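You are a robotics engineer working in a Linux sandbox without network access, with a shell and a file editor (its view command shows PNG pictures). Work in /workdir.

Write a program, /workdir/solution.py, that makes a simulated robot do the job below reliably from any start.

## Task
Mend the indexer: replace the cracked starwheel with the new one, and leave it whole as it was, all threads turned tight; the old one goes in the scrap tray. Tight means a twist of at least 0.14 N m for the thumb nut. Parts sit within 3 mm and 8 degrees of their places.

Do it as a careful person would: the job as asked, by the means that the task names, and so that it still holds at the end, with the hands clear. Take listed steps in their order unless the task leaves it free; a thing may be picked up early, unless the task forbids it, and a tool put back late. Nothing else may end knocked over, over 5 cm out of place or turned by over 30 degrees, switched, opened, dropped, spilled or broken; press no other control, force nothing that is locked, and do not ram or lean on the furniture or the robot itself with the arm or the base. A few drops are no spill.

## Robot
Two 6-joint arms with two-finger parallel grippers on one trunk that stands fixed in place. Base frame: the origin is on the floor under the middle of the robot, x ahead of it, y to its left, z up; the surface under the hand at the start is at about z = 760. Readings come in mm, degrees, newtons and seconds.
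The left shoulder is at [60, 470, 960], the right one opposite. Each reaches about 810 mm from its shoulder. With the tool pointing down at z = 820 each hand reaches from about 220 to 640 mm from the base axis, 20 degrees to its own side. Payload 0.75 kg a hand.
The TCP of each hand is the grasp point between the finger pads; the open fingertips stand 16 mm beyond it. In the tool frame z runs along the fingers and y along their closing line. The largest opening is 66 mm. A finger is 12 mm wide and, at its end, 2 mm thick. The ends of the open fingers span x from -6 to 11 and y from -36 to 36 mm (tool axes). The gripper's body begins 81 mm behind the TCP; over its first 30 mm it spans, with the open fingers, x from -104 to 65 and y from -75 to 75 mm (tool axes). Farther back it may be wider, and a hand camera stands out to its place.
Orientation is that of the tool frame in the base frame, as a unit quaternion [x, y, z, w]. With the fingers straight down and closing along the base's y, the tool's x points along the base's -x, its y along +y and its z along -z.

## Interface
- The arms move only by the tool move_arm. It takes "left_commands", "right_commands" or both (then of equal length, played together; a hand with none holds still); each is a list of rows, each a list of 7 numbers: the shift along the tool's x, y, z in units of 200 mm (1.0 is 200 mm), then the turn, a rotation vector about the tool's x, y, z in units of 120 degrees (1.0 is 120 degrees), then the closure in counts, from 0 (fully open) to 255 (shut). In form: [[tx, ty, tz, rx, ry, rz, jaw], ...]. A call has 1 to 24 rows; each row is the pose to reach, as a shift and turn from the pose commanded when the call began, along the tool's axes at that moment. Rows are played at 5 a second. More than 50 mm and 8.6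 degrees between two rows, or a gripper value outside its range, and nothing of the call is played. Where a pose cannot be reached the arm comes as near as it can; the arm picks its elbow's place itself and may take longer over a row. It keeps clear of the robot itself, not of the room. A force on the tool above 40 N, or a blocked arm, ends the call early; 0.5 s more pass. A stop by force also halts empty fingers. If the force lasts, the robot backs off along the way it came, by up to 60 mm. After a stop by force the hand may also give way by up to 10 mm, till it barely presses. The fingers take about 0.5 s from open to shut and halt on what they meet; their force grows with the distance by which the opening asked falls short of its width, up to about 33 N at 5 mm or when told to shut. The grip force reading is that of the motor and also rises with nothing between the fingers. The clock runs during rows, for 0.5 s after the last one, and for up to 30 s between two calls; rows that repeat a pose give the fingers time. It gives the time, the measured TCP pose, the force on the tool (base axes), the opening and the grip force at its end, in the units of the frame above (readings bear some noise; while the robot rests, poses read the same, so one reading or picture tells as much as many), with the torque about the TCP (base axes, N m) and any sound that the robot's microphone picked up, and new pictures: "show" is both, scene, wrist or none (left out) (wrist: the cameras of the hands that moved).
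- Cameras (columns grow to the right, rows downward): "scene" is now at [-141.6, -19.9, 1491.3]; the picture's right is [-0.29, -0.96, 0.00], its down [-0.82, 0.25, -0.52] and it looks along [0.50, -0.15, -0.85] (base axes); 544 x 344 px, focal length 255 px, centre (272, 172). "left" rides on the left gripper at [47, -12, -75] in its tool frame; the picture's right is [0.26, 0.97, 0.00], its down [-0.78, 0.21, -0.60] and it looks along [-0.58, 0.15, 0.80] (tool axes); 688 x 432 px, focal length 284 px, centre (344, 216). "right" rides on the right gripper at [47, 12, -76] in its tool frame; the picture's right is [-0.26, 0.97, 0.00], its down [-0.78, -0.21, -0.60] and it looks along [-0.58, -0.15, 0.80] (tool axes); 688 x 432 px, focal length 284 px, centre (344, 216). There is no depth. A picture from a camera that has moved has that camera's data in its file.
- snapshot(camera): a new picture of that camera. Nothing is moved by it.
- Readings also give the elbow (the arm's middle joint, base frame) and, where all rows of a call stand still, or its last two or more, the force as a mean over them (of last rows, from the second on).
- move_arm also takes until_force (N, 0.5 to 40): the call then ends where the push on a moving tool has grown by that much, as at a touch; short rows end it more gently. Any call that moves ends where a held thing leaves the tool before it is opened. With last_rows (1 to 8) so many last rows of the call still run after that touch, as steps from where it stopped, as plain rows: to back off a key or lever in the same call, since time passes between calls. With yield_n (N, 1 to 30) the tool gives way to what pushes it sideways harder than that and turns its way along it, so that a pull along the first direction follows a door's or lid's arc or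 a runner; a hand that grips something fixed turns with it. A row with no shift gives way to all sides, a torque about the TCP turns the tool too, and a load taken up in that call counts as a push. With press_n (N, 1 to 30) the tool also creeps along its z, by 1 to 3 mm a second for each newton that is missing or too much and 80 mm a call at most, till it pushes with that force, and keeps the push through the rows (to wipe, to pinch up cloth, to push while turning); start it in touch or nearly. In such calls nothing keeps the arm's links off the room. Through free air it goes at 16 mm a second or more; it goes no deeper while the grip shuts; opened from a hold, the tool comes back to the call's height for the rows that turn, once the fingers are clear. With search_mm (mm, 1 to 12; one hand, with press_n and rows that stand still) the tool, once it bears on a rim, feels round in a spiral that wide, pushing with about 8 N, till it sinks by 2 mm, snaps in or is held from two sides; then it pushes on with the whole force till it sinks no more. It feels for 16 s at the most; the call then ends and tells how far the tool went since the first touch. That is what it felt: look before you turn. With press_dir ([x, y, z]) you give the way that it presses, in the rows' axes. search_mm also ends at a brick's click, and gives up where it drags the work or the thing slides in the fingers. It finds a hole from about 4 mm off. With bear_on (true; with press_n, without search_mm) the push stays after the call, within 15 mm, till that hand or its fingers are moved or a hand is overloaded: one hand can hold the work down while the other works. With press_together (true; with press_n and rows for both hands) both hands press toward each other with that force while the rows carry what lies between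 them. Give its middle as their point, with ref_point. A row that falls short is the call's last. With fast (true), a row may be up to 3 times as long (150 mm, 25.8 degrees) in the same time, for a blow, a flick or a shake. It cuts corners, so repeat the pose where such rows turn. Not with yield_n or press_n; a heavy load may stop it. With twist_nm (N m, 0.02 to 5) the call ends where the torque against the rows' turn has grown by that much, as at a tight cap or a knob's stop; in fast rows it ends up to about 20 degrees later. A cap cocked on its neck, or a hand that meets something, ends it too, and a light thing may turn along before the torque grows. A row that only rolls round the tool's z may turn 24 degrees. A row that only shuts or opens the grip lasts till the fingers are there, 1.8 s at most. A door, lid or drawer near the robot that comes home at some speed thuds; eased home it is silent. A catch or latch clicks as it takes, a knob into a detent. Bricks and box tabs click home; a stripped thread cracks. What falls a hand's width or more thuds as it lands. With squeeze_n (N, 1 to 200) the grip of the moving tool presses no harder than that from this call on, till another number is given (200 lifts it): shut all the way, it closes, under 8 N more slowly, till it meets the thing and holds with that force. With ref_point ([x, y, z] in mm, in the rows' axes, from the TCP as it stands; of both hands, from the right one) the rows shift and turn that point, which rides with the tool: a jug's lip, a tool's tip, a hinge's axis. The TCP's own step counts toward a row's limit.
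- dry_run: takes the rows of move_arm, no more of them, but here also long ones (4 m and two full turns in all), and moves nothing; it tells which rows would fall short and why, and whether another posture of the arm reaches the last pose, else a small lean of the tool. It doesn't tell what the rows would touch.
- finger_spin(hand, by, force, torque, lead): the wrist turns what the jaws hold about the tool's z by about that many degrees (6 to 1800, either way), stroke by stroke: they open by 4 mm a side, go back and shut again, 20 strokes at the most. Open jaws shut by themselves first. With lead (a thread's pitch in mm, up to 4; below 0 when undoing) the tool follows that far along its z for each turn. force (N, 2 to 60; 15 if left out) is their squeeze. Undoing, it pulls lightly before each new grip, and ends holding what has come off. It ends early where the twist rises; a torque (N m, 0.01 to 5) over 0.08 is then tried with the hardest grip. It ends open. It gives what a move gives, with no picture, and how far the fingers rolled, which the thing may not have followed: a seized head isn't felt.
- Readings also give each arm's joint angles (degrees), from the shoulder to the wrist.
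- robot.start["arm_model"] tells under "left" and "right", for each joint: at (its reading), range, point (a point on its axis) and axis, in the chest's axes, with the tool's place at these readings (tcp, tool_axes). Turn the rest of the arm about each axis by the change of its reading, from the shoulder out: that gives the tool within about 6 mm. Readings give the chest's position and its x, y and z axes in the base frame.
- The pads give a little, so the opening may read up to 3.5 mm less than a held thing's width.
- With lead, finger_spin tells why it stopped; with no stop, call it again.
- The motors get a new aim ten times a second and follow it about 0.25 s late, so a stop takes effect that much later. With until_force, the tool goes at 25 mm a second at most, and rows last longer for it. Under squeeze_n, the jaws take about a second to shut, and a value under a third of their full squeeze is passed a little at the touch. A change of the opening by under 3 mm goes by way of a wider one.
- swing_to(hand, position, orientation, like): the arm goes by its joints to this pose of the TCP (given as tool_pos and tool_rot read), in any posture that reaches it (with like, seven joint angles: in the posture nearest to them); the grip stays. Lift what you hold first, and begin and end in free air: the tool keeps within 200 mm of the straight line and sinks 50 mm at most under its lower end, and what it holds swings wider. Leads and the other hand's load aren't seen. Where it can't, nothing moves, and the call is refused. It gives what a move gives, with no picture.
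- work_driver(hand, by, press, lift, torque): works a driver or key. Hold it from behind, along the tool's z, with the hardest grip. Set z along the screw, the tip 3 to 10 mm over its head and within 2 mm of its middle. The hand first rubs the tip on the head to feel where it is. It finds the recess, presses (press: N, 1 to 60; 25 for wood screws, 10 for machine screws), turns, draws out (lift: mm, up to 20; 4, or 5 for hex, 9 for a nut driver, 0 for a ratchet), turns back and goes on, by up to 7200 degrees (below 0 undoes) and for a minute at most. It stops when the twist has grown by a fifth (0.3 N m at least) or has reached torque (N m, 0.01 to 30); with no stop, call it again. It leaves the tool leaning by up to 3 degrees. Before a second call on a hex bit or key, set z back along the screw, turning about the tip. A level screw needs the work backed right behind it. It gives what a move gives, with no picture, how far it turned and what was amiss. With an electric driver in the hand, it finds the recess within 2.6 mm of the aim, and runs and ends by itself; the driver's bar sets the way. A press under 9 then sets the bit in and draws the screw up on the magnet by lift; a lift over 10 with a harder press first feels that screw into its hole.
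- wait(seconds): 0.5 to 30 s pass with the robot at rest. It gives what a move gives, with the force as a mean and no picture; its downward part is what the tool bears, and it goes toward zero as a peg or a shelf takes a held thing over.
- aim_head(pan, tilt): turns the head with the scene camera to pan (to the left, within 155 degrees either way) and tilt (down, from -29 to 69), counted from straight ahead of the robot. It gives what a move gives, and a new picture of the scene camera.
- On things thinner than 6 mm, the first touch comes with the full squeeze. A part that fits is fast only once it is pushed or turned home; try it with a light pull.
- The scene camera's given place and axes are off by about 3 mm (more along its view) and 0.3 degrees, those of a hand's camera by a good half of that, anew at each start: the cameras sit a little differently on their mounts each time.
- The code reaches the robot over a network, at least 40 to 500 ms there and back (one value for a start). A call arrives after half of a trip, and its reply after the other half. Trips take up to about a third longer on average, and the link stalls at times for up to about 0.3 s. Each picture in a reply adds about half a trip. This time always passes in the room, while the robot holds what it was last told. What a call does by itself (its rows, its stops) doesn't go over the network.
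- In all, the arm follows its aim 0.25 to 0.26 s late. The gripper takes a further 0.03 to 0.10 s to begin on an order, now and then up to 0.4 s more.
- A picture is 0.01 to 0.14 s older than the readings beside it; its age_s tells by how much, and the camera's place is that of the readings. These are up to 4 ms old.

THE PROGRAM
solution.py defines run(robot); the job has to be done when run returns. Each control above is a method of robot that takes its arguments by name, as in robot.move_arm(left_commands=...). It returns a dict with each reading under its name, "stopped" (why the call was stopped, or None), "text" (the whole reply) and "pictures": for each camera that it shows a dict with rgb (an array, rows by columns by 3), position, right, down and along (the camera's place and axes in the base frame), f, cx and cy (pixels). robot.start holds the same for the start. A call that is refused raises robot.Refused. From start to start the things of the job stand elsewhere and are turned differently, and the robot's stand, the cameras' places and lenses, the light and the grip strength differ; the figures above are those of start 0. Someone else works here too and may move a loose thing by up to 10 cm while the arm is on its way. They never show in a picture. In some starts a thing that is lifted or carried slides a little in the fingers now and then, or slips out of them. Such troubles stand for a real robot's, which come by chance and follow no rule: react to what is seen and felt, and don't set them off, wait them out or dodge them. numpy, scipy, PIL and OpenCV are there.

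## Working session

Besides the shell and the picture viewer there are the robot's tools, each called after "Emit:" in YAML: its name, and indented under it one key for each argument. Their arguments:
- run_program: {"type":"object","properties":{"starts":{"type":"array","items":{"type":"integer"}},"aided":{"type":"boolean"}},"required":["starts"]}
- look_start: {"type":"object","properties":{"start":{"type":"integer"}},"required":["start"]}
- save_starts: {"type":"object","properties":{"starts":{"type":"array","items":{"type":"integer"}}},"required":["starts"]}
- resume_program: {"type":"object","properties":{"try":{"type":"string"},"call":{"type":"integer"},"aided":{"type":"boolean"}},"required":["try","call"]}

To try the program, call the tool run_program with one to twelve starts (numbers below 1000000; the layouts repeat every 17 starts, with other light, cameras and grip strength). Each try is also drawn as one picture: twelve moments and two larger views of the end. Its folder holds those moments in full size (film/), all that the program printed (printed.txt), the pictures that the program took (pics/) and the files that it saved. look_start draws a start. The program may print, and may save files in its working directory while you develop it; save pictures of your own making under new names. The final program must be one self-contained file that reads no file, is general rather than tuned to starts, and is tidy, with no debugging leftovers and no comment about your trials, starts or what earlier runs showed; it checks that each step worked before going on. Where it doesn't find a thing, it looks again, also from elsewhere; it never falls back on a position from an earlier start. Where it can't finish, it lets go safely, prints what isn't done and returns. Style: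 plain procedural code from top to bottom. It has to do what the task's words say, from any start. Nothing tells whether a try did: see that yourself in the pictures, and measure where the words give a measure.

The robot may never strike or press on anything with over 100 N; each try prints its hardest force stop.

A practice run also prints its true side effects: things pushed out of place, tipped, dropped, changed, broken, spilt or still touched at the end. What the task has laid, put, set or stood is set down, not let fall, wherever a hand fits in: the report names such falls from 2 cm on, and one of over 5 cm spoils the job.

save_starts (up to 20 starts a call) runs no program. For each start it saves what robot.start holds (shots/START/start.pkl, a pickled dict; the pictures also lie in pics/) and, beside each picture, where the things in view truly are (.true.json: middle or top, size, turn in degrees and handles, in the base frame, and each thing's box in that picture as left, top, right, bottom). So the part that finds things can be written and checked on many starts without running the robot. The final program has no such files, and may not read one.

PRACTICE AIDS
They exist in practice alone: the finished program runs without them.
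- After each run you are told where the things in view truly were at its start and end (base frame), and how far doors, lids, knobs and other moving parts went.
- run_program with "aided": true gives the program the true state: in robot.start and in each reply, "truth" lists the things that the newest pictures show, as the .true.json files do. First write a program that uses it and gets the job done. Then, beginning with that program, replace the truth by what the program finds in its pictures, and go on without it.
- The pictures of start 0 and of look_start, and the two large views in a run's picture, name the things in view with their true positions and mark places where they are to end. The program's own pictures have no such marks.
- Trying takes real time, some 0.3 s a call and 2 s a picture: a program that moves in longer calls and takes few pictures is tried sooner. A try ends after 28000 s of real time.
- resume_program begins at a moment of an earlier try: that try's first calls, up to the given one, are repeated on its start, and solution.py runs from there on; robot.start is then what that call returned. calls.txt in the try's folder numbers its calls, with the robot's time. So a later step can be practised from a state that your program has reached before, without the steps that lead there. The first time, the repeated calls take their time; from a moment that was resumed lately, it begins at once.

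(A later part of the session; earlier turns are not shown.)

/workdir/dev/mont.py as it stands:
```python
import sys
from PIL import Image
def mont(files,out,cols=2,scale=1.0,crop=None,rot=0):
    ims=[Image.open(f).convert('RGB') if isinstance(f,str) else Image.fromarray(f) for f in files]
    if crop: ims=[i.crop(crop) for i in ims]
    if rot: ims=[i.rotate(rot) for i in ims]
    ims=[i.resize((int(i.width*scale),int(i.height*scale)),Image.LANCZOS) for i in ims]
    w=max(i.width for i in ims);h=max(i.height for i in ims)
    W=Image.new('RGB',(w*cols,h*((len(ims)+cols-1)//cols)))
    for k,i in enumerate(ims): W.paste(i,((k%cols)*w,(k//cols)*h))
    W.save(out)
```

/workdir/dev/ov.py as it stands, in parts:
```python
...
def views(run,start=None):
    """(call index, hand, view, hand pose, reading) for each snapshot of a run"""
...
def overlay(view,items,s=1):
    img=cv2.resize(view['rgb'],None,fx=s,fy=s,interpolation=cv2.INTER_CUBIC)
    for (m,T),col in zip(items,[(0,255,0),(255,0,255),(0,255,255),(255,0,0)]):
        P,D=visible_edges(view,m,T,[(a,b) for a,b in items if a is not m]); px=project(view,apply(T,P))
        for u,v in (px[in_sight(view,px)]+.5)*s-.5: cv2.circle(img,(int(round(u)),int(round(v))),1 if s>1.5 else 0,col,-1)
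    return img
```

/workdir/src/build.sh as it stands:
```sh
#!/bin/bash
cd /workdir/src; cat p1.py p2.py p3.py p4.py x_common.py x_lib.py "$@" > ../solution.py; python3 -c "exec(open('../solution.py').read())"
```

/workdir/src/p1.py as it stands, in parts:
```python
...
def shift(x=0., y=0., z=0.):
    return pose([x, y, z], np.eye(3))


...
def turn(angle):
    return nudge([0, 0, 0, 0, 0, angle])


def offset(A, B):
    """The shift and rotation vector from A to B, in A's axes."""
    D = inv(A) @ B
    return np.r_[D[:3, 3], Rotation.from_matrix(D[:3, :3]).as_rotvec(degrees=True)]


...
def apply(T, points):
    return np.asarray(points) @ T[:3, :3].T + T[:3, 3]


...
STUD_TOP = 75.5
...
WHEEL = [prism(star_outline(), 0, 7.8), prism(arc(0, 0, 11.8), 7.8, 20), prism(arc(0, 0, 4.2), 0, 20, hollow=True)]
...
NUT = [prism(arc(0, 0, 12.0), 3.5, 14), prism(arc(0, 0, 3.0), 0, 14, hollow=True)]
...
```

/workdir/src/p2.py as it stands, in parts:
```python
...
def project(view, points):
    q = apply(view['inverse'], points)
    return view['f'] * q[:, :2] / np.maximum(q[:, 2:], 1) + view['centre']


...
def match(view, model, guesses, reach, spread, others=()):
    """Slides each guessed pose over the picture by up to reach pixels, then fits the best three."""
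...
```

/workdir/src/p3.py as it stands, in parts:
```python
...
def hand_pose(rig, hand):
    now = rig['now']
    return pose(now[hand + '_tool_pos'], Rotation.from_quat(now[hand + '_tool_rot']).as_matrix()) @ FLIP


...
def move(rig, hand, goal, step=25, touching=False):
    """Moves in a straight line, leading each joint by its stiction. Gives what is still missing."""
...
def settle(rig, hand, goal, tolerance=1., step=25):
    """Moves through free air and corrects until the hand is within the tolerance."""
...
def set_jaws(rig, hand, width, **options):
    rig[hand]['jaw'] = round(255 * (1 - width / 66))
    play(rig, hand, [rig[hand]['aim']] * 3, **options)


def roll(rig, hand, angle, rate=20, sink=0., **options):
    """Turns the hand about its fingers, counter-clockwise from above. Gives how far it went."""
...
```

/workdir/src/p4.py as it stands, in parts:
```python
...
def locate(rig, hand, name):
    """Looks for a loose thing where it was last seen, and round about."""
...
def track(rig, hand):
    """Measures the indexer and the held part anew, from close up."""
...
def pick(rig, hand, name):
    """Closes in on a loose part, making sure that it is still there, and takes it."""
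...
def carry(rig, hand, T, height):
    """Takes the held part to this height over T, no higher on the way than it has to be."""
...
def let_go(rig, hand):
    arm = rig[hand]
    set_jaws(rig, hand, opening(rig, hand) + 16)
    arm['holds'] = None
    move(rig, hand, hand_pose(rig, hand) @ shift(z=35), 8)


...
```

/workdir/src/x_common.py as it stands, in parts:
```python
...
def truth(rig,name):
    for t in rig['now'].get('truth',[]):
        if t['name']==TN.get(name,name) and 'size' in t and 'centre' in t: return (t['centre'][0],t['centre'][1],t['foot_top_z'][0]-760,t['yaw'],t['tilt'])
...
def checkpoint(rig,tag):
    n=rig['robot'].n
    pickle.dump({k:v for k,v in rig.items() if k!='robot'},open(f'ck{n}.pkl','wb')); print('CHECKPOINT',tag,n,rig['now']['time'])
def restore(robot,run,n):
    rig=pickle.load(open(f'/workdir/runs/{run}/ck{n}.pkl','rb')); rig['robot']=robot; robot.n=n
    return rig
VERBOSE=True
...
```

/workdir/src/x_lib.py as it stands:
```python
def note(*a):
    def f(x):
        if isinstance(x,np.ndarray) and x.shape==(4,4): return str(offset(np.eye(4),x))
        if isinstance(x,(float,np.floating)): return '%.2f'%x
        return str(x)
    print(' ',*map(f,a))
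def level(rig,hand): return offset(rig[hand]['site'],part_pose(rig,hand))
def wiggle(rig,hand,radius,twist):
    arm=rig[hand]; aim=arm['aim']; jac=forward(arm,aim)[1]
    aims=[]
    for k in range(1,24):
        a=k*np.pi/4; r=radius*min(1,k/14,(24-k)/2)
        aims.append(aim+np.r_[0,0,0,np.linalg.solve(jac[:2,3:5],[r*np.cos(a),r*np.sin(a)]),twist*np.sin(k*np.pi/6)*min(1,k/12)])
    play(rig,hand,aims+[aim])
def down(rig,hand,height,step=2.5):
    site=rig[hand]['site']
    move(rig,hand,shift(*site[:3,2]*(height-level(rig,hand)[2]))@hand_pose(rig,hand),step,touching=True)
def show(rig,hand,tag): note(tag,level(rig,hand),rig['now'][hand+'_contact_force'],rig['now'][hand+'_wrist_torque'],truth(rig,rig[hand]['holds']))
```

```bash
cd /workdir/src
cat >> x_lib.py <<'E'
def pass_ledge(rig,h,ledge,twist=0,radius=3.5):
    for k in range(4):
        down(rig,h,ledge-5.5); show(rig,h,f'down {ledge}')
        if level(rig,h)[2]<ledge-2.5: return True
        wiggle(rig,h,radius,twist); show(rig,h,'wiggled')
        if level(rig,h)[2]<ledge-2.5: return True
    return False
def aim_post(rig,h,err=np.eye(4)):
    arm=rig[h]
    for k in range(3):
        settle(rig,h,arm['site']@shift(z=STUD_TOP+6)@err@inv(arm['hold']),.8,6); track(rig,h); show(rig,h,'AIM')
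        if norm(level(rig,h)[:2])<1.2: break
E
cat > x3.py <<'E'
def main(robot):
    global VERBOSE
    rig=restore(robot,'011_start0',275); VERBOSE=False; h='left'; arm=rig[h]
    aim_post(rig,h,turn(3))
    pass_ledge(rig,h,75.5); pass_ledge(rig,h,63.5); pass_ledge(rig,h,38.8,5,1.5); down(rig,h,27); show(rig,h,'seat')
    let_go(rig,h); rig['on_post'].append('new wheel'); del rig['places']['new wheel']; track(rig,h); note(truth(rig,'new wheel'))
    checkpoint(rig,'wheel on')
    for name in('collar','thumb nut'):
        for k in range(3):
            if locate(rig,h,name) and pick(rig,h,name): break
        carry(rig,h,arm['site'],STUD_TOP+12); track(rig,h); aim_post(rig,h)
        if name=='thumb nut': checkpoint(rig,'nut over')
        pass_ledge(rig,h,75.5)
        if name=='collar':
            pass_ledge(rig,h,63.5); down(rig,h,47); show(rig,h,'seat')
            let_go(rig,h); rig['on_post'].append(name); del rig['places'][name]; track(rig,h); note(truth(rig,name))
    down(rig,h,66); show(rig,h,'on stud')
    note(roll(rig,h,-100,10)); show(rig,h,'rolled')
    for k in range(1,24):
        set_jaws(rig,h,38); roll(rig,h,120)
        settle(rig,h,arm['site']@shift(z=max(64,69.7-k/3)+20)@turn(20),1.,5)
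        set_jaws(rig,h,0)
        if k<3: move(rig,h,hand_pose(rig,h)@shift(z=-3),touching=True)
        if k==14: checkpoint(rig,'near tight')
        a=roll(rig,h,-120,20 if k<14 else 5,twist_nm=.3); note(k,a,rig['now'][h+'_wrist_torque'],truth(rig,'thumb nut'))
        if a>-110: break
    checkpoint(rig,'stopped')
E
./build.sh x3.py
```

```text
(no output)
```

Emit:
resume_program:
  try: "011_start0"
  call: 275
  aided: true

```text
start 0: the program crashed; ended at 476 s after 76 calls; force stops 0; side effects: geneva nut on the floor; picture: runs/012_start0/film.png
truly, at the start (base frame, mm): new starwheel middle [362.0, -214.0, 770.0], turned 16.0 degrees; thrust collar middle [410.0, 12.0, 817.0], turned -90.0 degrees; thumb nut middle [410.0, 12.0, 831.0], turned -90.0 degrees; cracked starwheel middle [410.0, 12.0, 801.0], turned -90.0 degrees; scrap tray top [320.0, 170.0, 764.0], turned -90.0 degrees; driver disc middle [412.0, -45.0, 794.0], turned to 0.0 degrees (shut 0.0, open 360.0); scrap tray middle [320.0, 170.0, 771.0], turned -90.0 degrees; indexer leaflet middle [501.0, 325.0, 893.0], turned -90.0 degrees
truly, at the end (base frame, mm): new starwheel middle [410.0, 12.0, 801.0], turned 0.0 degrees; thrust collar middle [410.0, 12.0, 817.0], turned -94.0 degrees; cracked starwheel middle [341.0, 166.0, 774.0], turned -95.0 degrees; scrap tray top [328.0, 191.0, 764.0], turned -95.0 degrees; scrap tray middle [328.0, 191.0, 771.0], turned -95.0 degrees; indexer leaflet middle [501.0, 325.0, 893.0], turned -90.0 degrees; driver disc middle [412.0, -45.0, 794.0], turned to -0.5 degrees (shut 0.0, open 360.0)
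truly, parts that move: driver disc turns from 0 (shut) to 360 (open) degrees: 0 at the start, -0.5 to 0 on the way, -0.5 at the end
9 757.2   2.1  -1.5   0. ] (307.0, 79.0, 0.0, -104.0, 0)
  closer thumb nut 0.83 [311.3  81.2 757.1   2.1  -1.5   0. ]
  closer thumb nut 0.75 [309.8  79.3 757.5   2.1  -1.5   0. ]
  grasp thumb nut 13.30 [ -0.2   0.  -20.7   0.3  -0.1  -0.1]
  sight thumb nut 0.48 [342.5  97.2 758.    2.1  -1.5   0. ] (282.0, 73.0, 116.0, 51.0, 91)
  sight thumb nut 0.34 [219.8 150.9 754.5   2.1  -1.5   0. ] (282.0, 73.0, 116.0, 51.0, 91)
  sight thumb nut 0.09 [324.4  70.2 767.9   2.1  -1.5   0. ] (282.0, 73.0, 116.0, 51.0, 91)
  sight thumb nut 0.56 [300.7 136.7 749.6   2.1  -1.5   0. ] (239.0, 135.0, 116.0, 43.0, 90)
  closer thumb nut 0.08 [300.7 135.5 749.5   2.1  -1.5   0. ]
  sight thumb nut 0.41 [335.8 144.4 760.5   2.1  -1.5   0. ] (178.0, 239.0, -760.0, 112.0, 180)
  sight thumb nut 0.34 [381.1 133.8 763.2   2.1  -1.5   0. ] (178.0, 239.0, -760.0, 112.0, 180)
  sight thumb nut 0.46 [364.8 140.9 763.6   2.1  -1.5   0. ] (178.0, 239.0, -760.0, 112.0, 180)
  sight thumb nut 0.35 [291.3 147.4 755.2   2.1  -1.5   0. ] (178.0, 239.0, -760.0, 112.0, 180)
  sight thumb nut 0.49 [329.  136.1 764.9   2.1  -1.5   0. ] (178.0, 239.0, -760.0, 112.0, 180)
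  sight thumb nut 0.42 [364.4 158.3 759.5   2.1  -1.5   0. ] (178.0, 239.0, -760.0, 112.0, 180)
  sight thumb nut 0.44 [371.5 159.3 751.7   2.1  -1.5   0. ] (178.0, 239.0, -760.0, 112.0, 180)
  sight thumb nut 0.00 [306.6 131.6 763.9   2.1  -1.5   0. ] (178.0, 239.0, -760.0, 112.0, 180)
  sight thumb nut 0.47 [379.2 143.  758.7   2.1  -1.5   0. ] (178.0, 239.0, -760.0, 112.0, 180)
  sight thumb nut 0.49 [372.9 170.9 755.1   2.1  -1.5   0. ] (178.0, 239.0, -760.0, 112.0, 180)
  sight thumb nut 0.62 [366.2 167.1 761.9   2.1  -1.5   0. ] (178.0, 239.0, -760.0, 112.0, 180)
  closer thumb nut 0.16 [366.5 166.1 762.    2.1  -1.5   0. ]
Traceback (most recent call last):
  File "solution.py", line 788, in run
    try: main(L)
         ~~~~^^^
  File "solution.py", line 830, in main
    carry(rig,h,arm['site'],STUD_TOP+12); track(rig,h); aim_post(rig,h)
    ~~~~~^^^^^^^^^^^^^^^^^^^^^^^^^^^^^^^
  File "solution.py", line 704, in carry
    near_post = (np.hypot(way[:, 0], way[:, 1] + 30) < THINGS[arm['holds']]['radius'] + 80).any()
                                                       ~~~~~~^^^^^^^^^^^^^^
KeyError: None
```

```bash
cd /workdir; head -48 runs/012_start0/printed.txt | cut -c1-170; cat > dev/t3.py <<'E'
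exec(open('/workdir/dev/ov.py').read())
V=views('012_start0')
print([(i,H[:3,3]) for i,h,v,H,r in V])
st,L=pickle.load(open('/workdir/runs/012_start0/log.pkl','rb'))
for i,(n,kw,r) in enumerate(L):
    if n=='move_arm' and 36<i<58: print(i+1,r['left_tool_pos'],r['left_grip_width'],r['left_contact_force'],[(t['centre'],t['tilt']) for t in r['truth'] if t['name']=='thumb nut'])
mont([v['rgb'] for i,h,v,H,r in V[8:12]],'/workdir/pics/a.png',2)
E
python3 dev/t3.py
```

```text
  held 0.34 [ -1.3   0.2 -26.7  -0.2   1.1  -1. ]
  site 0.71 [-0.6 -0.2  0.1  0.   0.   0.1]
  AIM [ 0.5  0.8 81.3  0.1  0.1  2.5] [-4.1, 6.5, 0.0] [0.0, 0.06, -0.08] (410.0, 13.0, 81.0, -4.0, 0)
  down 75.5 [ 1.3 -0.1 69.6  0.   0.1  2.7] [1.6, -3.2, 1.6] [0.07, 0.05, -0.03] (411.0, 12.0, 69.0, -4.0, 0)
  down 63.5 [ 1.  -1.5 62.5  0.   0.1  2.7] [-4.2, 3.5, 5.4] [0.05, 0.03, 0.0] (411.0, 11.0, 62.0, -4.0, 0)
  wiggled [-0.  -1.2 52.1  0.1  0.2  3. ] [4.4, -6.0, 0.5] [-0.02, 0.08, -0.01] (410.0, 12.0, 52.0, -3.0, 0)
  down 38.8 [-0.2 -2.  39.2  0.   0.1  3. ] [-9.8, 11.4, 6.6] [-0.22, -0.05, -0.02] (410.0, 12.0, 39.0, -3.0, 0)
  wiggled [-0.1 -1.5 31.9  0.   0.4  2.9] [-3.7, 4.1, 1.7] [-0.1, 0.07, -0.21] (410.0, 12.0, 32.0, 1.0, 1)
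  seat [-0.4 -1.7 30.9  0.   0.4  2.9] [1.0, -1.7, 8.1] [0.07, 0.29, -0.19] (410.0, 12.0, 30.0, 1.0, 1)
  site 0.83 [ 0.1 -0.6  0.  -0.2 -0.  -0.1]
  (410.0, 12.0, 31.0, 0.0, 0)
CHECKPOINT wheel on 286 395.1
  sight collar 0.92 [312.5  35.5 757.6   2.1  -1.6   0. ] (305.0, 33.0, 0.0, -90.0, 0)
  closer collar 0.88 [308.5  35.4 757.5   2.1  -1.6   0. ]
  closer collar 0.90 [307.4  33.9 757.8   2.1  -1.6   0. ]
  grasp collar 28.60 [ -0.4   0.  -17.5   0.    0.1   0. ]
  held 0.87 [ -0.5   0.2 -17.5   0.    0.3   0. ]
  site 0.78 [ 0.5  0.4 -0.2 -0.   0.1 -0. ]
  held 0.90 [ -0.6   0.2 -17.4   0.    0.4   0. ]
  site 0.78 [-0.6 -0.   0.   0.1  0.1 -0.1]
  AIM [ 0.4  0.3 80.4  0.2  0.1  0.1] [4.0, -5.2, -2.0] [-0.03, -0.04, -0.06] (410.0, 12.0, 81.0, -95.0, 0)
  down 75.5 [ 0.2 -0.5 71.6  0.1  0.1  0.1] [2.8, -1.9, 1.5] [0.01, 0.1, -0.03] (411.0, 12.0, 72.0, -95.0, 0)
  down 63.5 [ 0.2 -1.  61.1  0.2  0.2  0. ] [1.0, -1.2, 4.4] [0.1, 0.07, 0.01] (411.0, 12.0, 62.0, -95.0, 0)
  wiggled [-0.8 -0.8 54.5  0.   0.6  0.4] [-0.5, -0.5, 1.0] [-0.08, -0.02, 0.0] (410.0, 12.0, 55.0, -94.0, 1)
  seat [-0.8 -1.1 50.   0.   0.6  0.2] [-2.0, 3.5, 4.1] [0.02, 0.03, 0.02] (410.0, 12.0, 51.0, -94.0, 1)
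  site 0.84 [ 0.  -0.   0.1 -0.  -0.3  0.1]
  (410.0, 12.0, 51.0, -94.0, 0)
  sight thumb nut 0.91 [315.4  81.9 757.2   2.1  -1.5   0. ] (307.0, 79.0, 0.0, -104.0, 0)
  closer thumb nut 0.83 [311.3  81.2 757.1   2.1  -1.5   0. ]
  closer thumb nut 0.75 [309.8  79.3 757.5   2.1  -1.5   0. ]
  grasp thumb nut 13.30 [ -0.2   0.  -20.7   0.3  -0.1  -0.1]
  sight thumb nut 0.48 [342.5  97.2 758.    2.1  -1.5   0. ] (282.0, 73.0, 116.0, 51.0, 91)
  sight thumb nut 0.34 [219.8 150.9 754.5   2.1  -1.5   0. ] (282.0, 73.0, 116.0, 51.0, 91)
  sight thumb nut 0.09 [324.4  70.2 767.9   2.1  -1.5   0. ] (282.0, 73.0, 116.0, 51.0, 91)
  sight thumb nut 0.56 [300.7 136.7 749.6   2.1  -1.5   0. ] (239.0, 135.0, 116.0, 43.0, 90)
  closer thumb nut 0.08 [300.7 135.5 749.5   2.1  -1.5   0. ]
  sight thumb nut 0.41 [335.8 144.4 760.5   2.1  -1.5   0. ] (178.0, 239.0, -760.0, 112.0, 180)
  sight thumb nut 0.34 [381.1 133.8 763.2   2.1  -1.5   0. ] (178.0, 239.0, -760.0, 112.0, 180)
  sight thumb nut 0.46 [364.8 140.9 763.6   2.1  -1.5   0. ] (178.0, 239.0, -760.0, 112.0, 180)
  sight thumb nut 0.35 [291.3 147.4 755.2   2.1  -1.5   0. ] (178.0, 239.0, -760.0, 112.0, 180)
  sight thumb nut 0.49 [329.  136.1 764.9   2.1  -1.5   0. ] (178.0, 239.0, -760.0, 112.0, 180)
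  sight thumb nut 0.42 [364.4 158.3 759.5   2.1  -1.5   0. ] (178.0, 239.0, -760.0, 112.0, 180)
  sight thumb nut 0.44 [371.5 159.3 751.7   2.1  -1.5   0. ] (178.0, 239.0, -760.0, 112.0, 180)
  sight thumb nut 0.00 [306.6 131.6 763.9   2.1  -1.5   0. ] (178.0, 239.0, -760.0, 112.0, 180)
  sight thumb nut 0.47 [379.2 143.  758.7   2.1  -1.5   0. ] (178.0, 239.0, -760.0, 112.0, 180)
  sight thumb nut 0.49 [372.9 170.9 755.1   2.1  -1.5   0. ] (178.0, 239.0, -760.0, 112.0, 180)
  sight thumb nut 0.62 [366.2 167.1 761.9   2.1  -1.5   0. ] (178.0, 239.0, -760.0, 112.0, 180)
  closer thumb nut 0.16 [366.5 166.1 762.    2.1  -1.5   0. ]
[(2, array([412. ,  12.5, 865.9])), (11, array([411.9,  10.7, 846.8])), (14, array([277.4,  27.7, 894. ])), (18, array([311.1,  32.7, 826.9])), (20, array([308.2,  32.1, 796.1])), (28, array([411.6,  10.4, 863.7])), (35, array([412. ,  12.4, 856.5])), (42, array([410.1,  13.3, 855.5])), (45, array([282. ,  72.3, 898.8])), (49, array([314.7,  78.7, 829.9])), (51, array([312. ,  78.7, 797.2])), (60, array([281.5,  71.9, 895.1])), (62, array([238.3, 134.2, 894.5])), (66, array([299.7, 132. , 822.7])), (69, array([272.2, 129.6, 896.6])), (71, array([227.3, 191. , 897.2])), (73, array([224.8,  75. , 884.4])), (76, array([363.9, 163.4, 829.9]))]
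38 [411.5, 12.4, 830.5] 28.6 [-0.5, -0.5, 1.0] [([307.0, 79.0, 767.0], 0)]
39 [411.5, 12.2, 826.0] 28.6 [-2.0, 3.5, 4.1] [([307.0, 79.0, 767.0], 0)]
40 [411.3, 12.8, 822.7] 44.7 [-3.1, 2.6, 1.1] [([307.0, 79.0, 767.0], 0)]
41 [410.1, 13.3, 855.5] 44.7 [0.4, 1.6, -3.5] [([307.0, 79.0, 767.0], 0)]
43 [409.7, 13.7, 874.7] 44.7 [-0.7, 0.8, -3.5] [([307.0, 79.0, 767.0], 0)]
44 [282.0, 72.3, 898.8] 44.7 [4.2, -6.6, -0.4] [([307.0, 79.0, 767.0], 0)]
46 [281.4, 73.0, 898.4] 59.8 [4.9, -6.5, -1.3] [([307.0, 79.0, 767.0], 0)]
47 [311.8, 81.0, 822.5] 59.8 [-4.2, 5.8, 1.0] [([307.0, 79.0, 767.0], 0)]
48 [314.7, 78.7, 829.9] 59.8 [1.7, -1.4, -3.0] [([307.0, 79.0, 767.0], 0)]
50 [312.0, 78.7, 797.2] 59.8 [2.3, -1.7, 9.8] [([307.0, 79.0, 767.0], 0)]
52 [312.4, 79.1, 797.2] 40.3 [0.8, -0.6, 9.4] [([307.0, 79.0, 767.0], 0)]
53 [306.3, 75.6, 776.4] 39.8 [0.8, -2.2, 2.1] [([308.0, 86.0, 773.0], 86)]
54 [310.8, 81.2, 777.8] 39.8 [1.1, -2.1, -2.8] [([311.0, 87.0, 773.0], 90)]
55 [310.4, 80.4, 777.7] 39.8 [1.6, -1.1, -1.1] [([311.0, 87.0, 773.0], 90)]
56 [309.4, 79.4, 777.9] 39.8 [-0.1, 1.1, -1.8] [([311.0, 87.0, 773.0], 90)]
57 [309.5, 78.1, 778.2] 13.3 [-0.1, -1.9, 0.1] [([312.0, 80.0, 773.0], 90)]
58 [308.4, 79.8, 872.6] 13.3 [0.6, -1.4, -3.3] [([310.0, 80.0, 867.0], 90)]
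```

View /workdir/pics/a.png

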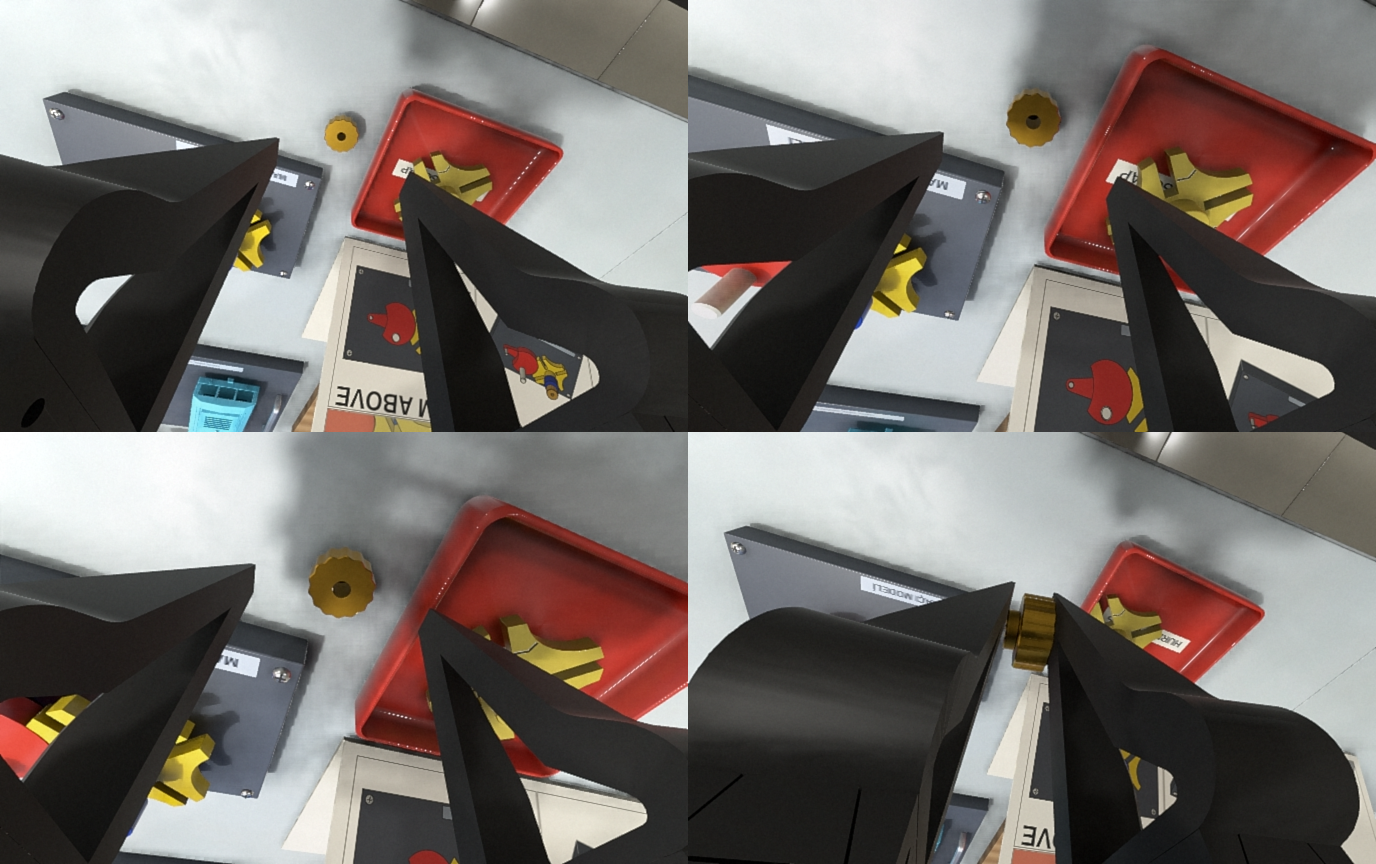

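```bash
cd /workdir; cat > dev/t3.py <<'E'
exec(open('/workdir/dev/ov.py').read())
V=views('012_start0'); U=views('011_start0')
ims=[]
for i,h,v,H,r in (U[-1],V[0]):
    T,q=match(v,WHEEL,[H@shift(-1,0,-26)@turn(a) for a in range(-15,16,5)],10,[3,1,3,1,4,4]); print(q,offset(H,T)); ims.append(overlay(v,[(WHEEL,T)]))
mont(ims,'/workdir/pics/a.png',2)
for run,sl in(('011_start0',slice(-5,None)),('012_start0',slice(0,4))):
    st,L=pickle.load(open(f'/workdir/runs/{run}/log.pkl','rb'))
    for n,kw,r in L[sl]:
        if n=='move_arm': print(r['time'],r['left_tool_pos'],r['left_grip_width'],r['left_gripper_force'],[(t['centre'],t['yaw'],t['tilt']) for t in r['truth'] if t['name']=='new starwheel'])
E
python3 dev/t3.py
```

```text
0.8765060240963856 [ -1.3   0.1 -25.6  -0.1   0.4  -0.3]
0.8924418604651163 [ -1.2   0.1 -26.5  -0.    0.2  -6.8]
362.8 [412.4, 10.8, 854.1] 22.9 32.6 [([411.0, 11.0, 840.0], 0.0, 1)]
364.7 [412.6, 11.0, 846.0] 22.9 33.3 [([411.0, 11.0, 832.0], 0.0, 1)]
370.1 [411.7, 12.2, 837.1] 22.9 32.8 [([410.0, 12.0, 823.0], 0.0, 0)]
372.7 [411.0, 13.0, 864.5] 22.9 33.6 [([409.0, 13.0, 850.0], 0.0, 0)]
373.5 [412.0, 12.5, 865.9] 22.6 33.4 [([410.0, 13.0, 851.0], -4.0, 0)]
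375.5 [413.1, 12.0, 854.2] 22.6 33.4 [([411.0, 12.0, 839.0], -4.0, 0)]
377.3 [412.9, 11.0, 847.0] 22.6 32.7 [([411.0, 11.0, 832.0], -4.0, 0)]
```

View /workdir/pics/a.png

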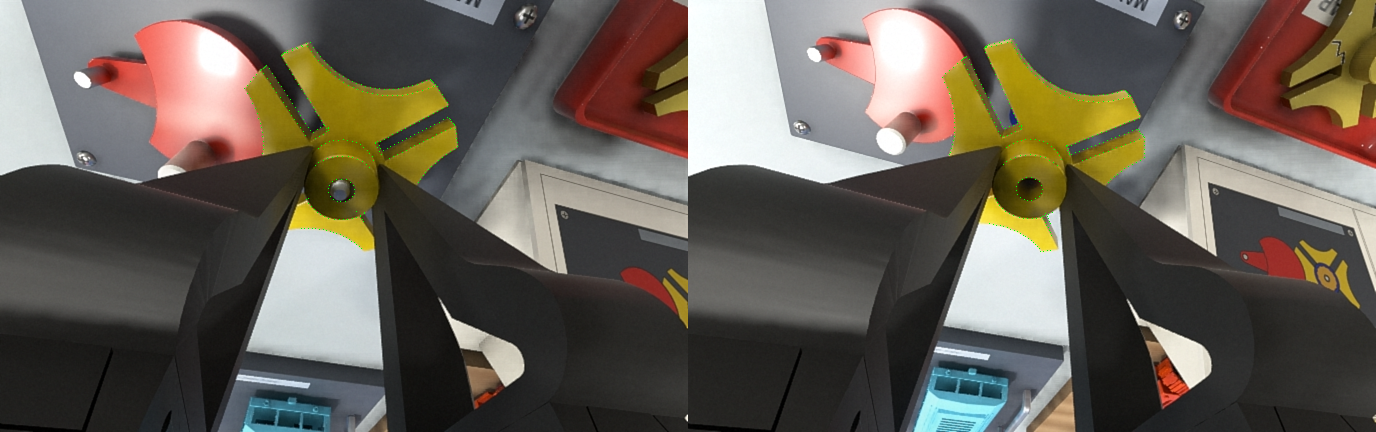

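```bash
cd /workdir; cat > dev/t3.py <<'E'
exec(open('/workdir/dev/ov.py').read())
V=views('009_start0'); U=views('012_start0'); W=views('008_start0')
ims=[]
def crop(img,c,s,r=55): 
    c=np.maximum(np.round(c).astype(int),r); return np.ascontiguousarray(img[(c[1]-r)*s:(c[1]+r)*s,(c[0]-r)*s:(c[0]+r)*s])
for (i,h,v,H,r),z,sp in ((V[3],-20,0),(W[0],-20,0),(V[2],-20,0),(U[10],-39,0),(U[11],-20,0),(W[1],-16,0)):
    T,q=match(v,NUT,[H@shift(0,0,z)],10,[3,1,3,1,4,.01]); print(i,q,offset(H,T))
    v2=dict(v,rgb=(255*(v['rgb']/255.)**.6).astype(np.uint8))
    ims.append(crop(overlay(v2,[(NUT,T)],4),project(v,apply(T,[[0,0,8]]))[0],4))
mont(ims,'/workdir/pics/a.png',3)
E
python3 dev/t3.py
```

```text
128 0.603448275862069 [  0.3  -0.1 -20.3   0.    0.6  -0. ]
4 0.5833333333333334 [ -0.1   0.6 -20.5  -0.    0.7   0. ]
14 0.711340206185567 [  0.8  -0.5 -20.   -0.    0.6  -0. ]
51 0.75 [ -3.1  -0.7 -39.5   0.   -0.4  -0. ]
60 0.2903225806451613 [  0.8   1.5 -18.9   0.   -0.4  -0. ]
8 0.6458333333333334 [ -0.6  -0.5 -16.8  -0.1   0.1  -0. ]
```

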